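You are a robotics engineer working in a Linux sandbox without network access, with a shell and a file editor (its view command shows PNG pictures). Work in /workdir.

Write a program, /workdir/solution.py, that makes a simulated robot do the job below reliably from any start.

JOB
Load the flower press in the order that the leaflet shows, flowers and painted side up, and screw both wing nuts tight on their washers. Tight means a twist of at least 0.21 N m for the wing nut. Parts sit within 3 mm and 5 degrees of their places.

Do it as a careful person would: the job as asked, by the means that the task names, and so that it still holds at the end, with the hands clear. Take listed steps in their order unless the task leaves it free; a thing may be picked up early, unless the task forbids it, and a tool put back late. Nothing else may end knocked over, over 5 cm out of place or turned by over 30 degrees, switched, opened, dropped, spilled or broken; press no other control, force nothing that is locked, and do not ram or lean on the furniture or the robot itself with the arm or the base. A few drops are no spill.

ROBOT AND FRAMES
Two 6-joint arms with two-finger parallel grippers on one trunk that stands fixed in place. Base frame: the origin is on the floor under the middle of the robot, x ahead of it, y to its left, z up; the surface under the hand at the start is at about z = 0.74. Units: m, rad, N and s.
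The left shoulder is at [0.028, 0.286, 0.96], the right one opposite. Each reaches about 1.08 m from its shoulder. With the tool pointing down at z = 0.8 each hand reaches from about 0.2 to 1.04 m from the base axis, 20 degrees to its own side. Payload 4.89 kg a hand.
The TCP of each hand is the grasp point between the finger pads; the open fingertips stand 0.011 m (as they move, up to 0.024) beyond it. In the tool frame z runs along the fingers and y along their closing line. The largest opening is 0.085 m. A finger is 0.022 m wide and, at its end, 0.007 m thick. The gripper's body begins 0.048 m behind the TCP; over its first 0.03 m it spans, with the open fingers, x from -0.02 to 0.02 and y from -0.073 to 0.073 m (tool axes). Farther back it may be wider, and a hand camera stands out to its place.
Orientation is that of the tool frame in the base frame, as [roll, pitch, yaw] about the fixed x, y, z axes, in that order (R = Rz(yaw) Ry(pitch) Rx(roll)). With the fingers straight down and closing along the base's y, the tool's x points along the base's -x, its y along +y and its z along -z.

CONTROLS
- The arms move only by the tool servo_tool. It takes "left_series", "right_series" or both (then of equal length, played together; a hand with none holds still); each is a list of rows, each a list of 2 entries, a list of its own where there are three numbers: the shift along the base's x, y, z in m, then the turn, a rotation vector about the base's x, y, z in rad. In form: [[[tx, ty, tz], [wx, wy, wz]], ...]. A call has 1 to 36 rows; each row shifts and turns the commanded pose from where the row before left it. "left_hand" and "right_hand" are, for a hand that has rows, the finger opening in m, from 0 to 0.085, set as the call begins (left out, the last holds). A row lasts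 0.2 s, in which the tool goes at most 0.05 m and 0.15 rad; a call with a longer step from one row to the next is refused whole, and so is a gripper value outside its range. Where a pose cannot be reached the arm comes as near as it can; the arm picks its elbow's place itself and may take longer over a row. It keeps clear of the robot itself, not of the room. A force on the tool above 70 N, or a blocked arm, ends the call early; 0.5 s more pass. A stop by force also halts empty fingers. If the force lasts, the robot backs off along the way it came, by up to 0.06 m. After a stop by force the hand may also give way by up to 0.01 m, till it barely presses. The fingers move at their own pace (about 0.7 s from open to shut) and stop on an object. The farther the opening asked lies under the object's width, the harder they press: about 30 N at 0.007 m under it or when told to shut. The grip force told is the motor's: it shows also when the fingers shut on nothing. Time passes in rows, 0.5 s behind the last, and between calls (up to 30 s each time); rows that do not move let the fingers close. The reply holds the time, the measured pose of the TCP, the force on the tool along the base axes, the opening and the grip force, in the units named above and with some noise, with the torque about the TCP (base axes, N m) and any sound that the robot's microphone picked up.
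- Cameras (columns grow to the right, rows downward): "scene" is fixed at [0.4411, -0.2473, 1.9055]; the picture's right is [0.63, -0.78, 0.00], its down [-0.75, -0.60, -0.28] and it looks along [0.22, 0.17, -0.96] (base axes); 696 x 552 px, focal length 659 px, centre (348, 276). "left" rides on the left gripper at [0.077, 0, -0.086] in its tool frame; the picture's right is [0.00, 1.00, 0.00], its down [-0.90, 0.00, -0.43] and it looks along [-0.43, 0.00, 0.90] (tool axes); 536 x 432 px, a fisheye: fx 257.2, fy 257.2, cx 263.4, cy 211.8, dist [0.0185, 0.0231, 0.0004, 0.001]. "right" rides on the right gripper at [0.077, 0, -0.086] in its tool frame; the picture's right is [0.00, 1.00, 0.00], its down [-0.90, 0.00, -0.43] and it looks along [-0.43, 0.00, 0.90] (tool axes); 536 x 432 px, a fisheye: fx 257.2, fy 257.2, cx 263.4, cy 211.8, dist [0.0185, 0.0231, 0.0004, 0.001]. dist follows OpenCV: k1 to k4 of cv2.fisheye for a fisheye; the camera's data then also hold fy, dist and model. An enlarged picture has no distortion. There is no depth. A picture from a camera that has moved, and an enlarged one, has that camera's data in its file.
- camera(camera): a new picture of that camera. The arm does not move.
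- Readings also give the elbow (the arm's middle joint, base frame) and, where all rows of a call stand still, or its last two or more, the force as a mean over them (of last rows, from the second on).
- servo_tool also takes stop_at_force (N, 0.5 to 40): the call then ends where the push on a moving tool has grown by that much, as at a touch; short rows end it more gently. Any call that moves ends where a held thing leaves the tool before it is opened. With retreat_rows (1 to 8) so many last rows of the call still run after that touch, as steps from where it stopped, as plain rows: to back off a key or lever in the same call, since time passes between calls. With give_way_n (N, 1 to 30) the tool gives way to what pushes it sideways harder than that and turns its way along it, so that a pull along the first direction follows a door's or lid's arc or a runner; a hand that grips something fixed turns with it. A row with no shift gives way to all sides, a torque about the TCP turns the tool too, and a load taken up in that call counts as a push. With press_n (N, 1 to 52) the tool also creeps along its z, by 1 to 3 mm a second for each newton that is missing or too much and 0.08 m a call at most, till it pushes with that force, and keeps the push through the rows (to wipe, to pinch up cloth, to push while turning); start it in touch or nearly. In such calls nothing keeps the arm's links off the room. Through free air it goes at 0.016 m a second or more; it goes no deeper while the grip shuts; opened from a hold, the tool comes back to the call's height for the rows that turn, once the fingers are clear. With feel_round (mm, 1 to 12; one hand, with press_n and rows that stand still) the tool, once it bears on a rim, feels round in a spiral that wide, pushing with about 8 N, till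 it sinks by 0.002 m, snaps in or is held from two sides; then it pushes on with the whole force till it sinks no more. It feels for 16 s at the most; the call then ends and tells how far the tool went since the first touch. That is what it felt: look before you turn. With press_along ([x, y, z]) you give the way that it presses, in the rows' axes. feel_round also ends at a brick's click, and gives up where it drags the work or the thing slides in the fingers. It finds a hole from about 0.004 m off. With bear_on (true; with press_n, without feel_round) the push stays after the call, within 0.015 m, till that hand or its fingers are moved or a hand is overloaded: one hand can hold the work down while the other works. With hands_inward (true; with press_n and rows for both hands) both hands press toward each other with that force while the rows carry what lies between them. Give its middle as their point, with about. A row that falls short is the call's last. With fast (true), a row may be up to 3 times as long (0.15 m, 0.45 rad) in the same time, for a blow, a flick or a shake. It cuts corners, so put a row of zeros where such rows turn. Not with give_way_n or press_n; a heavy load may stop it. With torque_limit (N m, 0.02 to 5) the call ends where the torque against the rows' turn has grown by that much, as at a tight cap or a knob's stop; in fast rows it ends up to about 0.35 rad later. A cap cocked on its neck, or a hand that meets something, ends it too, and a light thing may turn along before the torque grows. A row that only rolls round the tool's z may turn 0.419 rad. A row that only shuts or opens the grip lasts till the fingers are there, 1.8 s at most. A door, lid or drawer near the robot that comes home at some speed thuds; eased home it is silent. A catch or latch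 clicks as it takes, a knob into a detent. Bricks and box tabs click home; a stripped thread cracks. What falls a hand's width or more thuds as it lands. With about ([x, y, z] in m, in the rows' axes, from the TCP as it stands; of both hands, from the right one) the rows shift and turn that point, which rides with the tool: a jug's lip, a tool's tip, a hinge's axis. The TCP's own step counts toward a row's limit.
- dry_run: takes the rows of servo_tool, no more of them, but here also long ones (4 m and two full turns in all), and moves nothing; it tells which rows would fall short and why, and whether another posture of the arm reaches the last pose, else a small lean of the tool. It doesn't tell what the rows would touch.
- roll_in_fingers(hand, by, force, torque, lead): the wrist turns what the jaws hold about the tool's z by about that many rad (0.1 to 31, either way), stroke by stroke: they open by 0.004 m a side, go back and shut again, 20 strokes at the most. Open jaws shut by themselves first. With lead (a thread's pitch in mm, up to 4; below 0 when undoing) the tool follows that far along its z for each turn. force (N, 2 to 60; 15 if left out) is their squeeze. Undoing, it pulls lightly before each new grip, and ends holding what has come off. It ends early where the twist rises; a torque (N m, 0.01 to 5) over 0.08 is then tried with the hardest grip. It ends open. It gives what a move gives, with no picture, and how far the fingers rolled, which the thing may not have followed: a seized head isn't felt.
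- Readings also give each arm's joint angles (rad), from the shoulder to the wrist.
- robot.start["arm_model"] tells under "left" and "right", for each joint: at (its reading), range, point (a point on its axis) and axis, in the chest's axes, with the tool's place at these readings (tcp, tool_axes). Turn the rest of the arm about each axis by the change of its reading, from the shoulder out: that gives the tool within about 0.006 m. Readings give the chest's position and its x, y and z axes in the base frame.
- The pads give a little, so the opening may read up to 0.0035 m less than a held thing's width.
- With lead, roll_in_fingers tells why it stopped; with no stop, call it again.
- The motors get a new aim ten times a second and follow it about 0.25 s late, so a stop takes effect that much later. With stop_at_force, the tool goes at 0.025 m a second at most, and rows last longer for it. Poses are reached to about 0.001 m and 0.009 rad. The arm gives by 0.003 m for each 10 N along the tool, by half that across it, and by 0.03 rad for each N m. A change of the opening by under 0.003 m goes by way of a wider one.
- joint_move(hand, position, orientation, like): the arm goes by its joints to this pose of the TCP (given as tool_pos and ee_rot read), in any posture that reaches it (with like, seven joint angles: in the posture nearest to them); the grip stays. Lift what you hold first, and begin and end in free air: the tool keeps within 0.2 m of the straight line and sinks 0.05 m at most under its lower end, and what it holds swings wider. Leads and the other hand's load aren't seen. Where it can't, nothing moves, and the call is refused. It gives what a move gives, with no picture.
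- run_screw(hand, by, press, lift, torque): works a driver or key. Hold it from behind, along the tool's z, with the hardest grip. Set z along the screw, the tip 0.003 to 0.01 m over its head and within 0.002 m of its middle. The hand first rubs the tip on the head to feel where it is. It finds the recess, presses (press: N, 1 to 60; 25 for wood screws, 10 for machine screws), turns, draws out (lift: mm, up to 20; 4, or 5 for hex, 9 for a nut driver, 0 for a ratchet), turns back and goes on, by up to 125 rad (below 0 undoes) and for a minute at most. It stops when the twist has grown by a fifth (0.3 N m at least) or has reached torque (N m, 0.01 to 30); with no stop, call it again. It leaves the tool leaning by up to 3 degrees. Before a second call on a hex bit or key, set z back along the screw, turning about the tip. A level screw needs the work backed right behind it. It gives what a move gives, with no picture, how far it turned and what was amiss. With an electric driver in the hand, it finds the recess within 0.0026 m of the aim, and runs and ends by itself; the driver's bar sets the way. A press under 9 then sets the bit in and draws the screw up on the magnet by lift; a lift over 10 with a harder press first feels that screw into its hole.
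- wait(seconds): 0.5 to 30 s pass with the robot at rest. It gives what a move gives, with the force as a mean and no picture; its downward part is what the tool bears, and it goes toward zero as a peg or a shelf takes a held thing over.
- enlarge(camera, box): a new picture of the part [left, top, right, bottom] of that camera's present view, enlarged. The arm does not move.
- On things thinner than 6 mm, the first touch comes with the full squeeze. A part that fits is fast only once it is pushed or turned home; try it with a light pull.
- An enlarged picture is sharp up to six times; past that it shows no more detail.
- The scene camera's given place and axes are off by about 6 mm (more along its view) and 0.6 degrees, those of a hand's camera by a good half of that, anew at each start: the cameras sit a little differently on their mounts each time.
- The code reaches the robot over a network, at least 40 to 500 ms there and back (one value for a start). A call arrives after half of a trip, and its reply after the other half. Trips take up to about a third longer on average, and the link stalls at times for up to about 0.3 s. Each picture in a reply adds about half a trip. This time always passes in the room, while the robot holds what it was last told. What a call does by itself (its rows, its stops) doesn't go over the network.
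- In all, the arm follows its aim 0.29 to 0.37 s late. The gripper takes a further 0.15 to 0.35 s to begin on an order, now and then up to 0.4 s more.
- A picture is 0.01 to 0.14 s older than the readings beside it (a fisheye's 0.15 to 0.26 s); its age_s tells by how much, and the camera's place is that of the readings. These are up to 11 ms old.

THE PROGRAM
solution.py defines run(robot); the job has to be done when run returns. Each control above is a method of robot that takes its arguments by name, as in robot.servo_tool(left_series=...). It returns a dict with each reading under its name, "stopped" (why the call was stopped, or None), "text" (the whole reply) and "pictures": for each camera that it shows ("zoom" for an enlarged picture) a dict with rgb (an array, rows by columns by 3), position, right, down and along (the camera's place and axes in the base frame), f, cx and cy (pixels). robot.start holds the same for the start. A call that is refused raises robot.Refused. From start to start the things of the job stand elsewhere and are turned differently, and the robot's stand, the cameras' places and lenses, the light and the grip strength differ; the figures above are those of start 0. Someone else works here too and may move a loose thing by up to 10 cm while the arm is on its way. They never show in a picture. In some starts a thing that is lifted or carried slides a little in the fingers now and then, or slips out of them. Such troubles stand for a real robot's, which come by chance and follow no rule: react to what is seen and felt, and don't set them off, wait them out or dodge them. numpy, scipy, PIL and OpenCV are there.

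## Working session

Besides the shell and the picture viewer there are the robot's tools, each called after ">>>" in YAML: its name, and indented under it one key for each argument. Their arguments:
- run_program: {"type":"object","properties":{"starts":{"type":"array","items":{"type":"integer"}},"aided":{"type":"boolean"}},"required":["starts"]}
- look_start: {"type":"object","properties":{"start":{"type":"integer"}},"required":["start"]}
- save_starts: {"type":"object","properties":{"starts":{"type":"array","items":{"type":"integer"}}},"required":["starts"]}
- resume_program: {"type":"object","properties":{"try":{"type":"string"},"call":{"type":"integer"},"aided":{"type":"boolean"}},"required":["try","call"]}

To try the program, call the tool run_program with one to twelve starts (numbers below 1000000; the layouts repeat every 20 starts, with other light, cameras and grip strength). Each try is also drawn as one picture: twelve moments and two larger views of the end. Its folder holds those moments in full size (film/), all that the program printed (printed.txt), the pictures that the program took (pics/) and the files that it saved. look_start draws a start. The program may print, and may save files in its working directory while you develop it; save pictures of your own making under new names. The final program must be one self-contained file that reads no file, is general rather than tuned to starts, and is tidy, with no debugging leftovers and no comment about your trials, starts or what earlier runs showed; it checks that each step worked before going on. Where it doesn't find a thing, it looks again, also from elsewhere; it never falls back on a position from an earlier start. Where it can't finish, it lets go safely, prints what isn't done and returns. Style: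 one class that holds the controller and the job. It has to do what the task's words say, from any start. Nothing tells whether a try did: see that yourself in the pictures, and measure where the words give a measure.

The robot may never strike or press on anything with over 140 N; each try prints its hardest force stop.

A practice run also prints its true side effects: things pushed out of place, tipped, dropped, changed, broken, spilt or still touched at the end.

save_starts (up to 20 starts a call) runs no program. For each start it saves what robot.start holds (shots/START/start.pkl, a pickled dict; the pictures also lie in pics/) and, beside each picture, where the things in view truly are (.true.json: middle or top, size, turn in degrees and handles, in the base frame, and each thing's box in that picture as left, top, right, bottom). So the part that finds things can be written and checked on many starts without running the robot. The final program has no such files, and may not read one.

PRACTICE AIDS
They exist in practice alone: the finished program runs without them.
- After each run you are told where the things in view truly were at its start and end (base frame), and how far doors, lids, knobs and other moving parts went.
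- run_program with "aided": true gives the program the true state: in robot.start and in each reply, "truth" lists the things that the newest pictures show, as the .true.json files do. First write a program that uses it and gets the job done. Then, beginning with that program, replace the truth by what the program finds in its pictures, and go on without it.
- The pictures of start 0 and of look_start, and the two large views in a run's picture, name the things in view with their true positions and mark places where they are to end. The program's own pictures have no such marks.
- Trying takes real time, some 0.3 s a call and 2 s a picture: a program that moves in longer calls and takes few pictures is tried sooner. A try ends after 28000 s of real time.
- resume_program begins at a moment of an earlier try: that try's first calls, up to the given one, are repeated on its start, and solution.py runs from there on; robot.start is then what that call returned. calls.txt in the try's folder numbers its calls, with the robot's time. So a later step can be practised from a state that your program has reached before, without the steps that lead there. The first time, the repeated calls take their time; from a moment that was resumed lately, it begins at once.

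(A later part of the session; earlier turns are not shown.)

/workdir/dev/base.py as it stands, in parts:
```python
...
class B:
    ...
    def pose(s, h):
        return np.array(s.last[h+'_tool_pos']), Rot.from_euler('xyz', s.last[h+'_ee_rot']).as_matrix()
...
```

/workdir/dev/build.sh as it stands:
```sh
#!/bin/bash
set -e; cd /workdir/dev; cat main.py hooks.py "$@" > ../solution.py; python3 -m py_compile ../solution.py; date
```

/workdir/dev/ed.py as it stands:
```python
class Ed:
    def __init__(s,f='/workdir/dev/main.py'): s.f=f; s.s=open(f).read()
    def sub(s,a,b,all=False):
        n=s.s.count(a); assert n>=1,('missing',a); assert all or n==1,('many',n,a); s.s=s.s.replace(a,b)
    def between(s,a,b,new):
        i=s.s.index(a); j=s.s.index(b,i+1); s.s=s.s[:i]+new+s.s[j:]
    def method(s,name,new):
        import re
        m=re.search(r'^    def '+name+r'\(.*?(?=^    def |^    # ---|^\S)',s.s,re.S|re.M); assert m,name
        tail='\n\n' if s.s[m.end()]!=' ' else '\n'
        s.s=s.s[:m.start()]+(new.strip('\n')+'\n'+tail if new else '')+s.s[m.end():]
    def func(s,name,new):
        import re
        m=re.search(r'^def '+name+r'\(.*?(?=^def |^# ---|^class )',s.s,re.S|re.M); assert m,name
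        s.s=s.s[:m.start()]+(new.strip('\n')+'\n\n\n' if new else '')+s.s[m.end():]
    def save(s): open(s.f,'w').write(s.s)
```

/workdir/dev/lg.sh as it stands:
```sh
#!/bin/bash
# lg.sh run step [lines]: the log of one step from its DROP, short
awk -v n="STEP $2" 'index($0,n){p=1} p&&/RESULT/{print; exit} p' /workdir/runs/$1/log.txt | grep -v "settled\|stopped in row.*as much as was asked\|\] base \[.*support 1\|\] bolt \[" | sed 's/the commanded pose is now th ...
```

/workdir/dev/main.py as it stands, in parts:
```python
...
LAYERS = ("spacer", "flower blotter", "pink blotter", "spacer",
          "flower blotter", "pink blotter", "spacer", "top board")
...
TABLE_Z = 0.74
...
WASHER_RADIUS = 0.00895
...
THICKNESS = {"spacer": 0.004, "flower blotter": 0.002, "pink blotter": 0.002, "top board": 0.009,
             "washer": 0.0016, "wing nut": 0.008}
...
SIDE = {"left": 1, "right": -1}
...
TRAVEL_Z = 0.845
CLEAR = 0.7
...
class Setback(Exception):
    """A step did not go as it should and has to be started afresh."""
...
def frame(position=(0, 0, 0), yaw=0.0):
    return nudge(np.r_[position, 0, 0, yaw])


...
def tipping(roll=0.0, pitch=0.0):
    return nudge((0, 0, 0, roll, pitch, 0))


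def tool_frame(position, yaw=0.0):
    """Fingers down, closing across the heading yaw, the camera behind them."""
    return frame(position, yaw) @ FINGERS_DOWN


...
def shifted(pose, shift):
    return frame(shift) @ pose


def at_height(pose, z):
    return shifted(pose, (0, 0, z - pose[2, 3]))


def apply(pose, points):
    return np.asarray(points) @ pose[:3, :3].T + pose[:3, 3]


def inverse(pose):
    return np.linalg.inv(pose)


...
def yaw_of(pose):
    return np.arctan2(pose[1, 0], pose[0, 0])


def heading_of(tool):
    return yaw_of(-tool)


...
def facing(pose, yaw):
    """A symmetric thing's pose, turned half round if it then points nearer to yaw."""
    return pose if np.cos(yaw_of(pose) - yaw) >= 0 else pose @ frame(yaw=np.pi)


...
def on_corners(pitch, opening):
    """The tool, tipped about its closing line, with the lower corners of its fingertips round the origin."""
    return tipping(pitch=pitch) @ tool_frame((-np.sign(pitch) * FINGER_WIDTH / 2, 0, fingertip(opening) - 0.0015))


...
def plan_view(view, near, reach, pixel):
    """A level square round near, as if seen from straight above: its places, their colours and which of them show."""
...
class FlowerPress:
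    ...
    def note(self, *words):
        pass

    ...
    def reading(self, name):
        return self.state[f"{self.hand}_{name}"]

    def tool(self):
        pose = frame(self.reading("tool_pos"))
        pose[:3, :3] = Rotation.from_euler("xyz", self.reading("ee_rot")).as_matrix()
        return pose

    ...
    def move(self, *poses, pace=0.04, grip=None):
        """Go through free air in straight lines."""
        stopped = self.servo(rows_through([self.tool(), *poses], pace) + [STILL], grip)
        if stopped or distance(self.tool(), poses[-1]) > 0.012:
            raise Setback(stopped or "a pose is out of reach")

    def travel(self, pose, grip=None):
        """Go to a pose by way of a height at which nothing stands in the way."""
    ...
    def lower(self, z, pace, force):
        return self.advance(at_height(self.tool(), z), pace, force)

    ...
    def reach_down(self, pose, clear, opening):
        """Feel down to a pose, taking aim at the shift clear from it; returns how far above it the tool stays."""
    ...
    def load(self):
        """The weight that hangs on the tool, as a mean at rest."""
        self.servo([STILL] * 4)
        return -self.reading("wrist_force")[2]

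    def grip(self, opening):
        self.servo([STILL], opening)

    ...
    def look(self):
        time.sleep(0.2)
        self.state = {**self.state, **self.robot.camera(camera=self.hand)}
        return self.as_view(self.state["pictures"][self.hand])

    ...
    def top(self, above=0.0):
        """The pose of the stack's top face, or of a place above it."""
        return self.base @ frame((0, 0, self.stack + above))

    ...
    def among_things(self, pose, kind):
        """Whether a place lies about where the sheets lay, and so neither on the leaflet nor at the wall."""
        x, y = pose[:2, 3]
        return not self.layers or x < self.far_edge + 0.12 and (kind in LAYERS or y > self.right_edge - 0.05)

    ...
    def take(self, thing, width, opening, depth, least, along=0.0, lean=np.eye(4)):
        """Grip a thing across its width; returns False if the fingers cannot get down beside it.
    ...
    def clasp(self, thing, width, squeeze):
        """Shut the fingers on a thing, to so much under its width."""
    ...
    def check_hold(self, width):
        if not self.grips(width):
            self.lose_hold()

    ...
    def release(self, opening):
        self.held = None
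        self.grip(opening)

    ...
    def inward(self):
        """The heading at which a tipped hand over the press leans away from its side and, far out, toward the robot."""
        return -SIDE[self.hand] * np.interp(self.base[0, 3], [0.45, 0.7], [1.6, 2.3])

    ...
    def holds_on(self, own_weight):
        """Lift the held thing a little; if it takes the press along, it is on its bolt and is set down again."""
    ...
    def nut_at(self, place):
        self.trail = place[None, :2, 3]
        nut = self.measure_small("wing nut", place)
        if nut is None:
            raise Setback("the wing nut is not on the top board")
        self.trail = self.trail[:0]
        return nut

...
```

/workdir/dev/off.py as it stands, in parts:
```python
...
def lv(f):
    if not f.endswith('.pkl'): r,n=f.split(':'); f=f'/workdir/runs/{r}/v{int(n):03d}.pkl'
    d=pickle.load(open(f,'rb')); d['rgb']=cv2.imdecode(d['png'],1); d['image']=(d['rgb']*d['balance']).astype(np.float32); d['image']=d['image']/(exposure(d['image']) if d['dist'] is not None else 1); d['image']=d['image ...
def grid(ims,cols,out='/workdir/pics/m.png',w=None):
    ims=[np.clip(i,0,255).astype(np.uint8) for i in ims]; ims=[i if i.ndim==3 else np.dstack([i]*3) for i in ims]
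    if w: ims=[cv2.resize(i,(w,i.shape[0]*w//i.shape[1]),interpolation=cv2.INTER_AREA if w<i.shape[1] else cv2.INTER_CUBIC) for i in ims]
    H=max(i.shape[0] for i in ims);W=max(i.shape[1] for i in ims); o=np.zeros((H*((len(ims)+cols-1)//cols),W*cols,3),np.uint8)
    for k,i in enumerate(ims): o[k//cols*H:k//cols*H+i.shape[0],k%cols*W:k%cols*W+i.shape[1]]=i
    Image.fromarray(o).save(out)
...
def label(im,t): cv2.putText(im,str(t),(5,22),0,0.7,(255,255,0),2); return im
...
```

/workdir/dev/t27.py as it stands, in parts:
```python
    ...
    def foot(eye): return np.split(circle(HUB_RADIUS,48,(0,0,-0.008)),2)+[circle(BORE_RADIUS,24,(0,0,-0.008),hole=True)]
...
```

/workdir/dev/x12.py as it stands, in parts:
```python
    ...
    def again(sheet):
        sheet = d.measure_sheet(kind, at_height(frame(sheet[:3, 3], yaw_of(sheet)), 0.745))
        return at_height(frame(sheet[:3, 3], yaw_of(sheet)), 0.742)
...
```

```bash
cd /workdir; for s in 144 146 149 154; do echo "== $s"; grep -h "RESULT washer" runs/034_start$s/log.txt; for w in 1 2; do grep -q "RESULT washer $w dropped FAIL" runs/034_start$s/log.txt && dev/lg.sh 034_start$s "washer $w" 200 | grep -v "\] washer \[\|small washer\|base \[" | head -22; done; done
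```

```text
== 144
[381 648s v120] RESULT washer 1 dropped FAIL 12 254
[523 894s v174] RESULT washer 2 dropped FAIL 12 246
[255 v73] DROP 9 13 [0.659, 0.1423, 0.8273]
[256 v73] SETBACK the part has slipped out of the fingers
[274 v82] take depth -0.0262 along 0.0 lean 0.0
[277 v82] tipped: short 0.0183 -2.1
[278 v82] grip 0.0136 0.1 [0.6, -0.4, 0.3] [-21.3    0.    30.97]
[278 v82] SETBACK the part has slipped out of the fingers
[296 v91] take depth -0.0261 along 0.0 lean 0.0
[299 v91] tipped: short 0.0184 -1.5
[300 v91] grip 0.0142 0.1 [0.8, -0.4, -0.2] [-21.09   0.    31.47]
[300 v91] SETBACK the part has slipped out of the fingers
[318 v100] take depth -0.0259 along 0.0 lean 0.0
[321 v100] tipped: short 0.0234 -2.6
[322 v100] grip 0.0141 0.1 [-0.6, 0.1, 0.7] [-24.66   0.    35.15]
[322 v100] SETBACK the part has slipped out of the fingers
[340 v109] take depth -0.0261 along 0.0 lean 0.0
[343 v109] tipped: short 0.0242 -0.9
[344 v109] grip 0.0139 0.0 [0.1, 0.7, 0.5] [-25.54   0.    35.14]
[344 v109] SETBACK the part has slipped out of the fingers
[362 v118] take depth -0.0263 along 0.0 lean 0.0
[365 v118] tipped: short 0.0166 -2.1
[366 v118] grip 0.014 0.0 [0.8, 0.2, -0.8] [-20.18   0.    29.81]
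[366 v118] SETBACK the part has slipped out of the fingers
== 146
[363 595s v114] RESULT washer 1 dropped FAIL 12 272
[532 882s v168] RESULT washer 2 plain FAIL 12 287
[219 v67] DROP 7 13 [0.705, -0.2041, 0.8287]
[220 v67] SETBACK the part has slipped out of the fingers
[239 v76] take depth 0.0012 along 0.0 lean 0.0
[245 v76] tipped: short 0.0083 2.1
[246 v76] grip 0.0138 0.0 [0.1, -0.5, 0.4] [-13.17   0.    25.06]
[246 v76] SETBACK the part has slipped out of the fingers
[265 v85] take depth 0.0013 along 0.0 lean 0.0
[269 v85] tipped: short 0.0106 1.5
[270 v85] grip 0.0139 0.2 [0.0, 0.2, 0.9] [-15.07   0.    26.35]
[270 v85] SETBACK the part has slipped out of the fingers
[290 v94] take depth 0.0015 along 0.0 lean 0.0
[296 v94] tipped: short 0.0045 2.6
[297 v94] grip 0.0135 0.1 [0.8, -0.2, 3.2] [-11.88   0.    22.9 ]
[297 v94] SETBACK the part has slipped out of the fingers
[316 v103] take depth 0.001 along 0.0 lean 0.0
[321 v103] tipped: short 0.0106 0.9
[322 v103] grip 0.0135 0.0 [-0.3, 0.6, 0.2] [-15.4    0.    25.87]
[322 v103] SETBACK the part has slipped out of the fingers
[343 v112] take depth 0.0015 along 0.0 lean 0.0
[347 v112] tipped: short 0.0072 2.1
[348 v112] grip 0.0137 0.0 [-0.7, -1.2, 0.0] [-12.73   0.    23.74]
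[348 v112] SETBACK the part has slipped out of the fingers
== 149
[340 594s v113] RESULT washer 1 dropped FAIL 12 260
[482 856s v167] RESULT washer 2 dropped FAIL 12 262
[212 v66] DROP 6 15 [0.5303, -0.2537, 0.8299]
[213 v66] SETBACK the part has slipped out of the fingers
[231 v75] take depth -0.0121 along 0.0 lean 0.0
[234 v75] tipped: short 0.0149 2.1
[235 v75] grip 0.014 0.1 [0.5, 0.3, 0.1] [-18.2    0.    29.33]
[235 v75] SETBACK the part has slipped out of the fingers
[253 v84] take depth -0.0119 along 0.0 lean 0.0
[256 v84] tipped: short 0.0157 1.5
[257 v84] grip 0.0141 0.0 [0.4, 0.9, 0.5] [-19.59   0.    28.92]
[257 v84] SETBACK the part has slipped out of the fingers
[275 v93] take depth -0.0122 along 0.0 lean 0.0
[278 v93] tipped: short 0.0179 2.6
[279 v93] grip 0.0136 0.1 [-0.3, -0.4, 0.3] [-21.63   0.    30.25]
[279 v93] SETBACK the part has slipped out of the fingers
[297 v102] take depth -0.0122 along 0.0 lean 0.0
[300 v102] tipped: short 0.0182 0.9
[301 v102] grip 0.0145 0.0 [0.3, -0.2, 0.5] [-20.56   0.    31.83]
[301 v102] SETBACK the part has slipped out of the fingers
[319 v111] take depth -0.0116 along 0.0 lean 0.0
[324 v111] tipped: short 0.014 2.1
[325 v111] grip 0.0142 0.2 [-0.4, -0.5, -0.1] [-17.     0.    28.28]
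[325 v111] SETBACK the part has slipped out of the fingers
== 154
[351 561s v113] RESULT washer 1 dropped FAIL 12 248
[505 815s v167] RESULT washer 2 dropped FAIL 12 254
[215 v66] DROP 8 11 [0.6661, -0.1913, 0.8302]
[216 v66] SETBACK the part has slipped out of the fingers
[234 v75] take depth -0.014 along 0.0 lean 0.0
[239 v75] tipped: short 0.011 2.1
[240 v75] grip 0.0136 0.1 [0.3, 0.5, 0.1] [-15.11   0.    26.62]
[240 v75] SETBACK the part has slipped out of the fingers
[258 v84] take depth -0.0142 along 0.0 lean 0.0
[263 v84] tipped: short 0.0103 1.5
[264 v84] grip 0.0139 0.0 [-0.6, 0.4, -0.2] [-15.01   0.    25.88]
[264 v84] SETBACK the part has slipped out of the fingers
[282 v93] take depth -0.0134 along 0.0 lean 0.0
[285 v93] tipped: short 0.0195 2.6
[286 v93] grip 0.0142 0.0 [-0.2, -0.1, -1.4] [-22.15   0.    31.73]
[286 v93] SETBACK the part has slipped out of the fingers
[304 v102] take depth -0.0143 along 0.0 lean 0.0
[310 v102] tipped: short 0.0119 0.9
[311 v102] grip 0.0137 0.1 [1.2, -0.5, 0.0] [-16.1    0.    27.04]
[311 v102] SETBACK the part has slipped out of the fingers
[329 v111] take depth -0.0139 along 0.0 lean 0.0
[335 v111] tipped: short 0.0126 2.1
[336 v111] grip 0.0141 0.1 [0.1, 0.3, -0.7] [-17.92   0.    26.78]
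[336 v111] SETBACK the part has slipped out of the fingers
```

```bash
cd /workdir; cat > dev/t42.py <<'E'
from off import *
ims=[]
for r,n in (('034_start144',81),('034_start146',75),('034_start149',74),('034_start154',74)):
    v=lv(f'{r}:{n}'); 
    w=[t for t in v['truth'] if 'washer' in t['name']]
    print(r,v['by'][-3:],[(t['centre'],t['tilt']) for t in w])
    c=np.array(min(w,key=lambda t:np.linalg.norm(np.array(t['centre'][:2])-v['camera'][:2,3]))['centre'])
    _,rgb,_=plan_view(v,c,0.07,0.00035); ims.append(label(np.clip(rgb,0,255).astype(np.uint8).copy(),r))
grid(ims,4,w=320)
E
cd dev; python3 t42.py; cat x10.py
```

```text
034_start144 ['measure_small', 'look_from', 'look'] [([0.675, 0.128, 0.758], 0), ([0.524, -0.142, 0.762], 0)]
034_start146 ['measure_small', 'look_from', 'look'] [([0.622, 0.126, 0.762], 0), ([0.72, -0.189, 0.741], 0)]
034_start149 ['measure_small', 'look_from', 'look'] [([0.491, 0.116, 0.762], 0), ([0.546, -0.253, 0.749], 180)]
034_start154 ['measure_small', 'look_from', 'look'] [([0.588, 0.09, 0.762], 0), ([0.667, -0.256, 0.741], 0)]
# practice: let sheets go on purpose at a random point of the carry, to try the recovery code
import random as _rd
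_rng = _rd.Random(START)
SHARE = 0.6
def drop_on_way(d, carry, place):
    servo = d.servo
    def split(rows, grip=None, **o):
        d.servo = servo
        k = _rng.randint(2, len(rows) - 2)
        servo(rows[:k])
        d.note('DROP', k, len(rows), d.reading('tool_pos'))
        held, d.held = d.held, None
        servo(rows[k:k + 4], min(0.085, d.reading('width') + 0.012))
        d.lose_hold()
    d.servo = split
    carry(place)
def script(d):
    d.calibrate('right'); d.calibrate('left')
    carry = d.carry
    for n, kind in enumerate(LAYERS, 1):
        d.note('STEP', 'layer', n, kind)
        todo = [1] if _rng.random() < SHARE else []
        dropped = bool(todo); t0 = d.robot.t; calls = [0]
        d.carry = lambda place: drop_on_way(d, carry, place) if todo and todo.pop() else carry(place)
        def act(kind):
            calls[0] += 1
            if calls[0] > 5 or d.robot.t - t0 > 420: raise Setback('harness: enough')
            d.lay_sheet(kind)
        def check(kind, laid):
            return d.sheet_lies(kind, laid) if calls[0] <= 5 and (laid or d.robot.t - t0 < 420) else False
        trouble = d.attempt(act, check, kind)
        d.note('RESULT', n, kind, 'dropped' if dropped else 'plain', 'OK' if trouble is None else 'FAIL', calls[0], round(d.robot.t - t0))
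        if trouble is not None: break
```

View /workdir/pics/m.png

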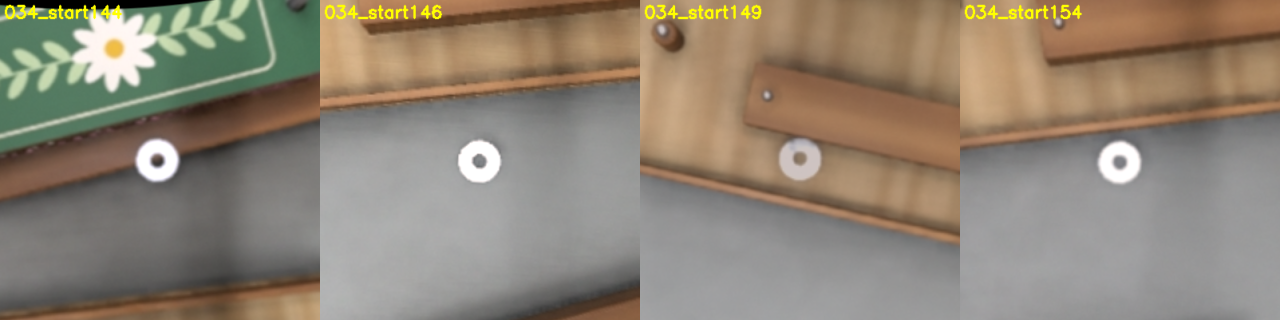

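```bash
cd /workdir; for s in 141 142 149 152; do echo "== $s"; for w in 1 2; do grep -q "RESULT setting on wing nut $w dropped FAIL" runs/034_start$s/log.txt && dev/lg.sh 034_start$s "setting on wing nut $w" 200 | grep -v "\] wing nut \[\|base \[" | head -19; done; done
```

```text
== 141
[302 v96] DROP [0.5638, -0.3125, 0.8111]
[304 v96] SETBACK the part has slipped out of the fingers
[309 v98] small wing nut [ 0.6899 -0.1176  0.7793] -0.15 support 0.31
[314 v101] small wing nut [ 0.5392 -0.3313  0.7293] 0.074 support 0.29
[320 v105] small wing nut [ 0.538  -0.3308  0.7323] 0.083 support 0.33
[323 v105] fallen: corner [ 0.5451 -0.3402  0.753 ] 0.91 1.65
[324 v105] grip 0.0268 2.0 [0.7, -3.1, 3.3] [11.98  0.   22.18]
[324 v105] SETBACK the part has slipped out of the fingers
[329 v107] small wing nut [ 0.6878 -0.115   0.7899] -0.216 support 0.23
[334 v110] small wing nut [ 0.5416 -0.3337  0.7429] 0.105 support 0.31
[340 v114] small wing nut [ 0.5415 -0.3342  0.7223] 0.224 support 0.27
[344 v114] fallen: corner [ 0.5498 -0.3428  0.7518] 1.02 0.0
[345 v114] grip 0.0277 4.5 [-2.6, 0.1, 5.7] [ 0.41  0.   22.37]
[345 v114] SETBACK the part has slipped out of the fingers
[350 v116] small wing nut [ 0.6877 -0.1153  0.8164] -0.14 support 0.29
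[355 v119] small wing nut [ 0.5424 -0.3389  0.7334] 0.396 support 0.3
[361 v123] small wing nut [ 0.5407 -0.3375  0.7231] 0.4 support 0.29
[365 v123] fallen: corner [ 0.5505 -0.3448  0.7544] 1.17 1.65
[366 v123] grip 0.026 1.1 [0.6, -2.1, 3.4] [11.16  0.   22.24]
== 142
== 149
[555 v195] DROP [0.6421, 0.2026, 0.8094]
[557 v195] SETBACK the part has slipped out of the fingers
[562 v197] small wing nut [ 0.5544 -0.068   0.7808] -1.361 support 0.25
[567 v200] small wing nut [0.6077 0.2688 0.7415] -0.844 support 0.35
[573 v204] small wing nut [0.6082 0.2685 0.7383] -0.812 support 0.34
[576 v204] fallen: corner [0.6045 0.259  0.7574] 1.43 1.65
[577 v204] grip 0.0262 0.0 [-0.1, 1.2, -0.8] [11.45  0.   20.53]
[577 v204] SETBACK the part has slipped out of the fingers
[582 v206] small wing nut [ 0.5542 -0.0681  0.7807] -1.361 support 0.25
[587 v209] small wing nut [0.604  0.2696 0.7377] -1.009 support 0.37
[593 v213] small wing nut [0.6069 0.2691 0.74  ] -0.806 support 0.31
[596 v213] fallen: corner [0.6035 0.2594 0.7638] 1.4 0.0
[597 v213] grip 0.0256 0.2 [-1.7, 0.7, 4.8] [ 0.2   0.   21.87]
[597 v213] SETBACK the part has slipped out of the fingers
[602 v215] small wing nut [ 0.5544 -0.0677  0.7811] -1.414 support 0.25
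[607 v218] small wing nut [0.6039 0.2699 0.7363] -0.946 support 0.35
[613 v222] small wing nut [0.6069 0.2692 0.7386] -0.795 support 0.3
[618 v222] fallen: corner [0.6032 0.2597 0.7587] 1.38 1.65
[619 v222] grip 0.0259 0.1 [0.2, 0.9, 0.4] [11.3  0.  20.5]
== 152
[366 v123] DROP [0.6087, 0.0046, 0.8098]
[368 v123] SETBACK the part has slipped out of the fingers
[373 v125] small wing nut [0.6924 0.0113 0.7809] 0.815 support 0.37
[378 v128] small wing nut [0.6214 0.0448 0.7544] -1.067 support 0.23
[384 v132] small wing nut [0.6226 0.0428 0.7291] -1.114 support 0.22
[387 v132] fallen: corner [0.6329 0.0433 0.7584] -2.06 1.65
[388 v132] grip 0.026 0.4 [0.2, 0.1, 2.4] [12.07  0.   21.08]
[388 v132] SETBACK the part has slipped out of the fingers
[393 v134] small wing nut [0.6927 0.0114 0.7812] 0.8 support 0.32
[398 v137] small wing nut [0.6214 0.045  0.7504] -1.048 support 0.21
[404 v141] small wing nut [0.62   0.047  0.7325] -0.917 support 0.28
[407 v141] fallen: corner [0.6331 0.0433 0.7586] -2.06 0.0
[408 v141] grip 0.0264 0.9 [0.7, -0.6, 2.7] [ 0.72  0.   21.97]
[408 v141] SETBACK the part has slipped out of the fingers
[413 v143] small wing nut [0.6924 0.0111 0.7822] 0.8 support 0.28
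[418 v146] small wing nut [0.6214 0.0451 0.7471] -1.046 support 0.25
[424 v150] small wing nut [0.6199 0.0473 0.7301] -1.02 support 0.27
[430 v150] fallen: corner [0.6328 0.0432 0.7585] -2.07 1.65
[431 v150] grip 0.0264 0.2 [0.1, 2.6, 2.0] [11.96  0.   21.04]
```

```bash
cd /workdir/dev; cp main.py main_v11.py; cat > e18.py <<'E'
from ed import Ed
e=Ed()
e.sub("found = list(islice(((pose, score) for pose, score in found if score > CLEAR or self.among_things(pose, kind)), 4))",
      "found = list(islice((guess for guess in found if self.credible(kind, *guess)), 4))")
e.method('among_things','''
    def credible(self, kind, pose, score):
        """Whether a find is worth a closer look. Beyond where the sheets lay are the leaflet's drawings and the wall."""
        x, y = pose[:2, 3]
        near = x < self.far_edge + 0.12 or not self.layers
        if kind in LAYERS:
            return near or score > 0.62
        return near and (y > self.right_edge - 0.05 or score > CLEAR)
''')
e.sub("        self.clasp(thing, width, squeeze)\n        return True","        self.grip(max(width - squeeze, 0))\n        self.hold(thing, width)\n        return True")
e.sub('''    def clasp(self, thing, width, squeeze):
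        """Shut the fingers on a thing, to so much under its width."""
        self.grip(max(width - squeeze, 0))
''','''    def hold(self, thing, width):
        """Take note of the thing that the fingers have shut on, and make sure that they have it."""
''')
e.method('take_washer','''
    def take_washer(self, washer):
        """Grip a washer. One that lies flat takes a steeply tipped hand, from whichever side has room for it."""
        if self.take(frame(washer[:3, 3]), 2 * WASHER_RADIUS, 0.026, 0.008, 0.0045):
            return
        for heading in np.roll((0.9, 2.1, -2.1, 1.5, -1.5, 2.6, -0.9, -2.6), -self.attempts) * -SIDE[self.hand]:
            if heading > 0 or washer[1, 3] > self.right_edge + 0.15:
                washer = frame(washer[:3, 3], heading)
                short = self.reach_down(shifted(washer, (0, 0, -0.005)) @ on_corners(0.85, 0.023), (0, 0, 0.011), 0.023)
                self.note("tipped: short", round(short, 4), round(yaw_of(washer), 2))
                if short < 0.0045:
                    self.grip(0.014)
                    self.hold(washer, 2 * WASHER_RADIUS)
                    return
        raise Setback("the fingers cannot get round the washer")
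''')
e.method('turn_up','''
    def take_fallen(self, nut):
        """Grip a fallen nut; returns by how much the hand can then turn it toward its foot.

        That takes the ends of its wings and a tipped hand. Without room for it, any grip from straight above will do.
        """
        ends = frame(np.r_[apply(nut, (0, 0, 0.007))[:2], TABLE_Z - 0.002], yaw_of(nut) + np.pi / 2)
        grasps = [(ends, -0.55, 0.026, 1.65)] if abs(yaw_of(ends)) < 2.5 else []
        grasps += [(facing(ends @ frame(yaw=yaw), 0.0), 0.0, shut, 0.0)
                   for yaw, shut in ((0.0, 0.026), (1.57, 0.009), (0.8, 0.009), (-0.8, 0.009))]
        for place, pitch, shut, turn in grasps:
            grasp = place @ on_corners(pitch, 0.04)
            place = shifted(place, (0, 0, self.reach_down(grasp, (0, 0, TRAVEL_Z - grasp[2, 3]), 0.04)))
            self.move(shifted(self.tool(), (0, 0, 0.002)))
            own_weight = self.load()
            self.grip(shut)
            self.note("fallen: corner", np.round(place[:3, 3], 4), round(yaw_of(place), 2), turn, self.reading("width"), self.reading("grasp_force"))
            if self.reading("width") > shut + 0.003 and self.reading("grasp_force") > 8:
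                self.hold(place, self.reading("width"))
                if not self.holds_on(own_weight):
                    return turn
            self.release(0.04)
        raise Setback("the fingers cannot get round the wing nut")

    def turn_up(self, nut, x):
        """Bring a fallen nut to the top board and set it down there, on its foot if it can be; returns its pose."""
        turn = self.take_fallen(nut)
        width = self.reading("width")
        place = frame(apply(self.top(), (x, 0, 0)), self.inward())
        goal = place @ tipping(pitch=turn) @ inverse(self.held)
        over = tool_frame(np.r_[place[:2, 3], 0.89], heading_of(goal))
        self.travel(over)
        self.move(at_height(goal, 0.89), shifted(goal, (0, 0, 0.035)))
        self.check_hold(width)
        short = self.lower(goal[2, 3] - 0.004, 0.003, 2.5)
        self.note("set down: short", round(short, 4), self.reading("width"))
        self.release(0.046)
        self.move(at_height(self.tool(), 0.89), over, pace=0.02)
        return self.nut_at(shifted(place, (0, 0, THICKNESS["wing nut"])))
''')
e.sub('''        for moves in range(5):
            if nut[2, 2] < 0:
                nut = self.turn_up(nut, end * 0.024, moves > 0 or self.attempts % 3 < 2)''','''        for _ in range(5):
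            if nut[2, 2] < 0:
                nut = self.turn_up(nut, end * 0.024)''')
e.sub('''"""Lift the held thing a little; if it takes the press along, it is on its bolt and is set down again."""''','''"""Lift the held thing a little; if it takes more than itself along, it is caught and is set down again."""''')
e.save()
E
python3 e18.py; grep -n "clasp\|among_things" main.py; grep -h "tipped: short\|take depth 0.00[0-3]" ../runs/034_start{140,141,148,152}/log.txt -A1 | grep -v settled | cut -c1-120 | head -40
```

```text
[272 471s v85] tipped: short 0.0039 -2.1
[273 473s v85] grip 0.0167 6.7 [-0.2, 0.3, 1.2] [-10.24   0.    21.94]
--
[267 460s v85] tipped: short 0.0046 -2.1
[268 461s v85] grip 0.0169 7.3 [0.0, -0.4, 0.9] [-11.21   0.    21.95]
```

```bash
cd /workdir/dev; cat > e19.py <<'E'
from ed import Ed
e=Ed()
e.sub("if short < 0.0045:\n                    self.grip(0.014)","if short < 0.0055:\n                    self.grip(0.014)")
e.sub('''            place = shifted(place, (0, 0, self.reach_down(grasp, (0, 0, TRAVEL_Z - grasp[2, 3]), 0.04)))
            self.move(shifted(self.tool(), (0, 0, 0.002)))
            own_weight = self.load()
''','''            self.travel(at_height(grasp, TRAVEL_Z), 0.04)
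            own_weight = self.load()
            place = shifted(place, (0, 0, self.reach_down(grasp, (0, 0, TRAVEL_Z - grasp[2, 3]), 0.04)))
''')
e.save()
E
python3 e19.py; ./build.sh x10.py
```

```text
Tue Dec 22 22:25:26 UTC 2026
```

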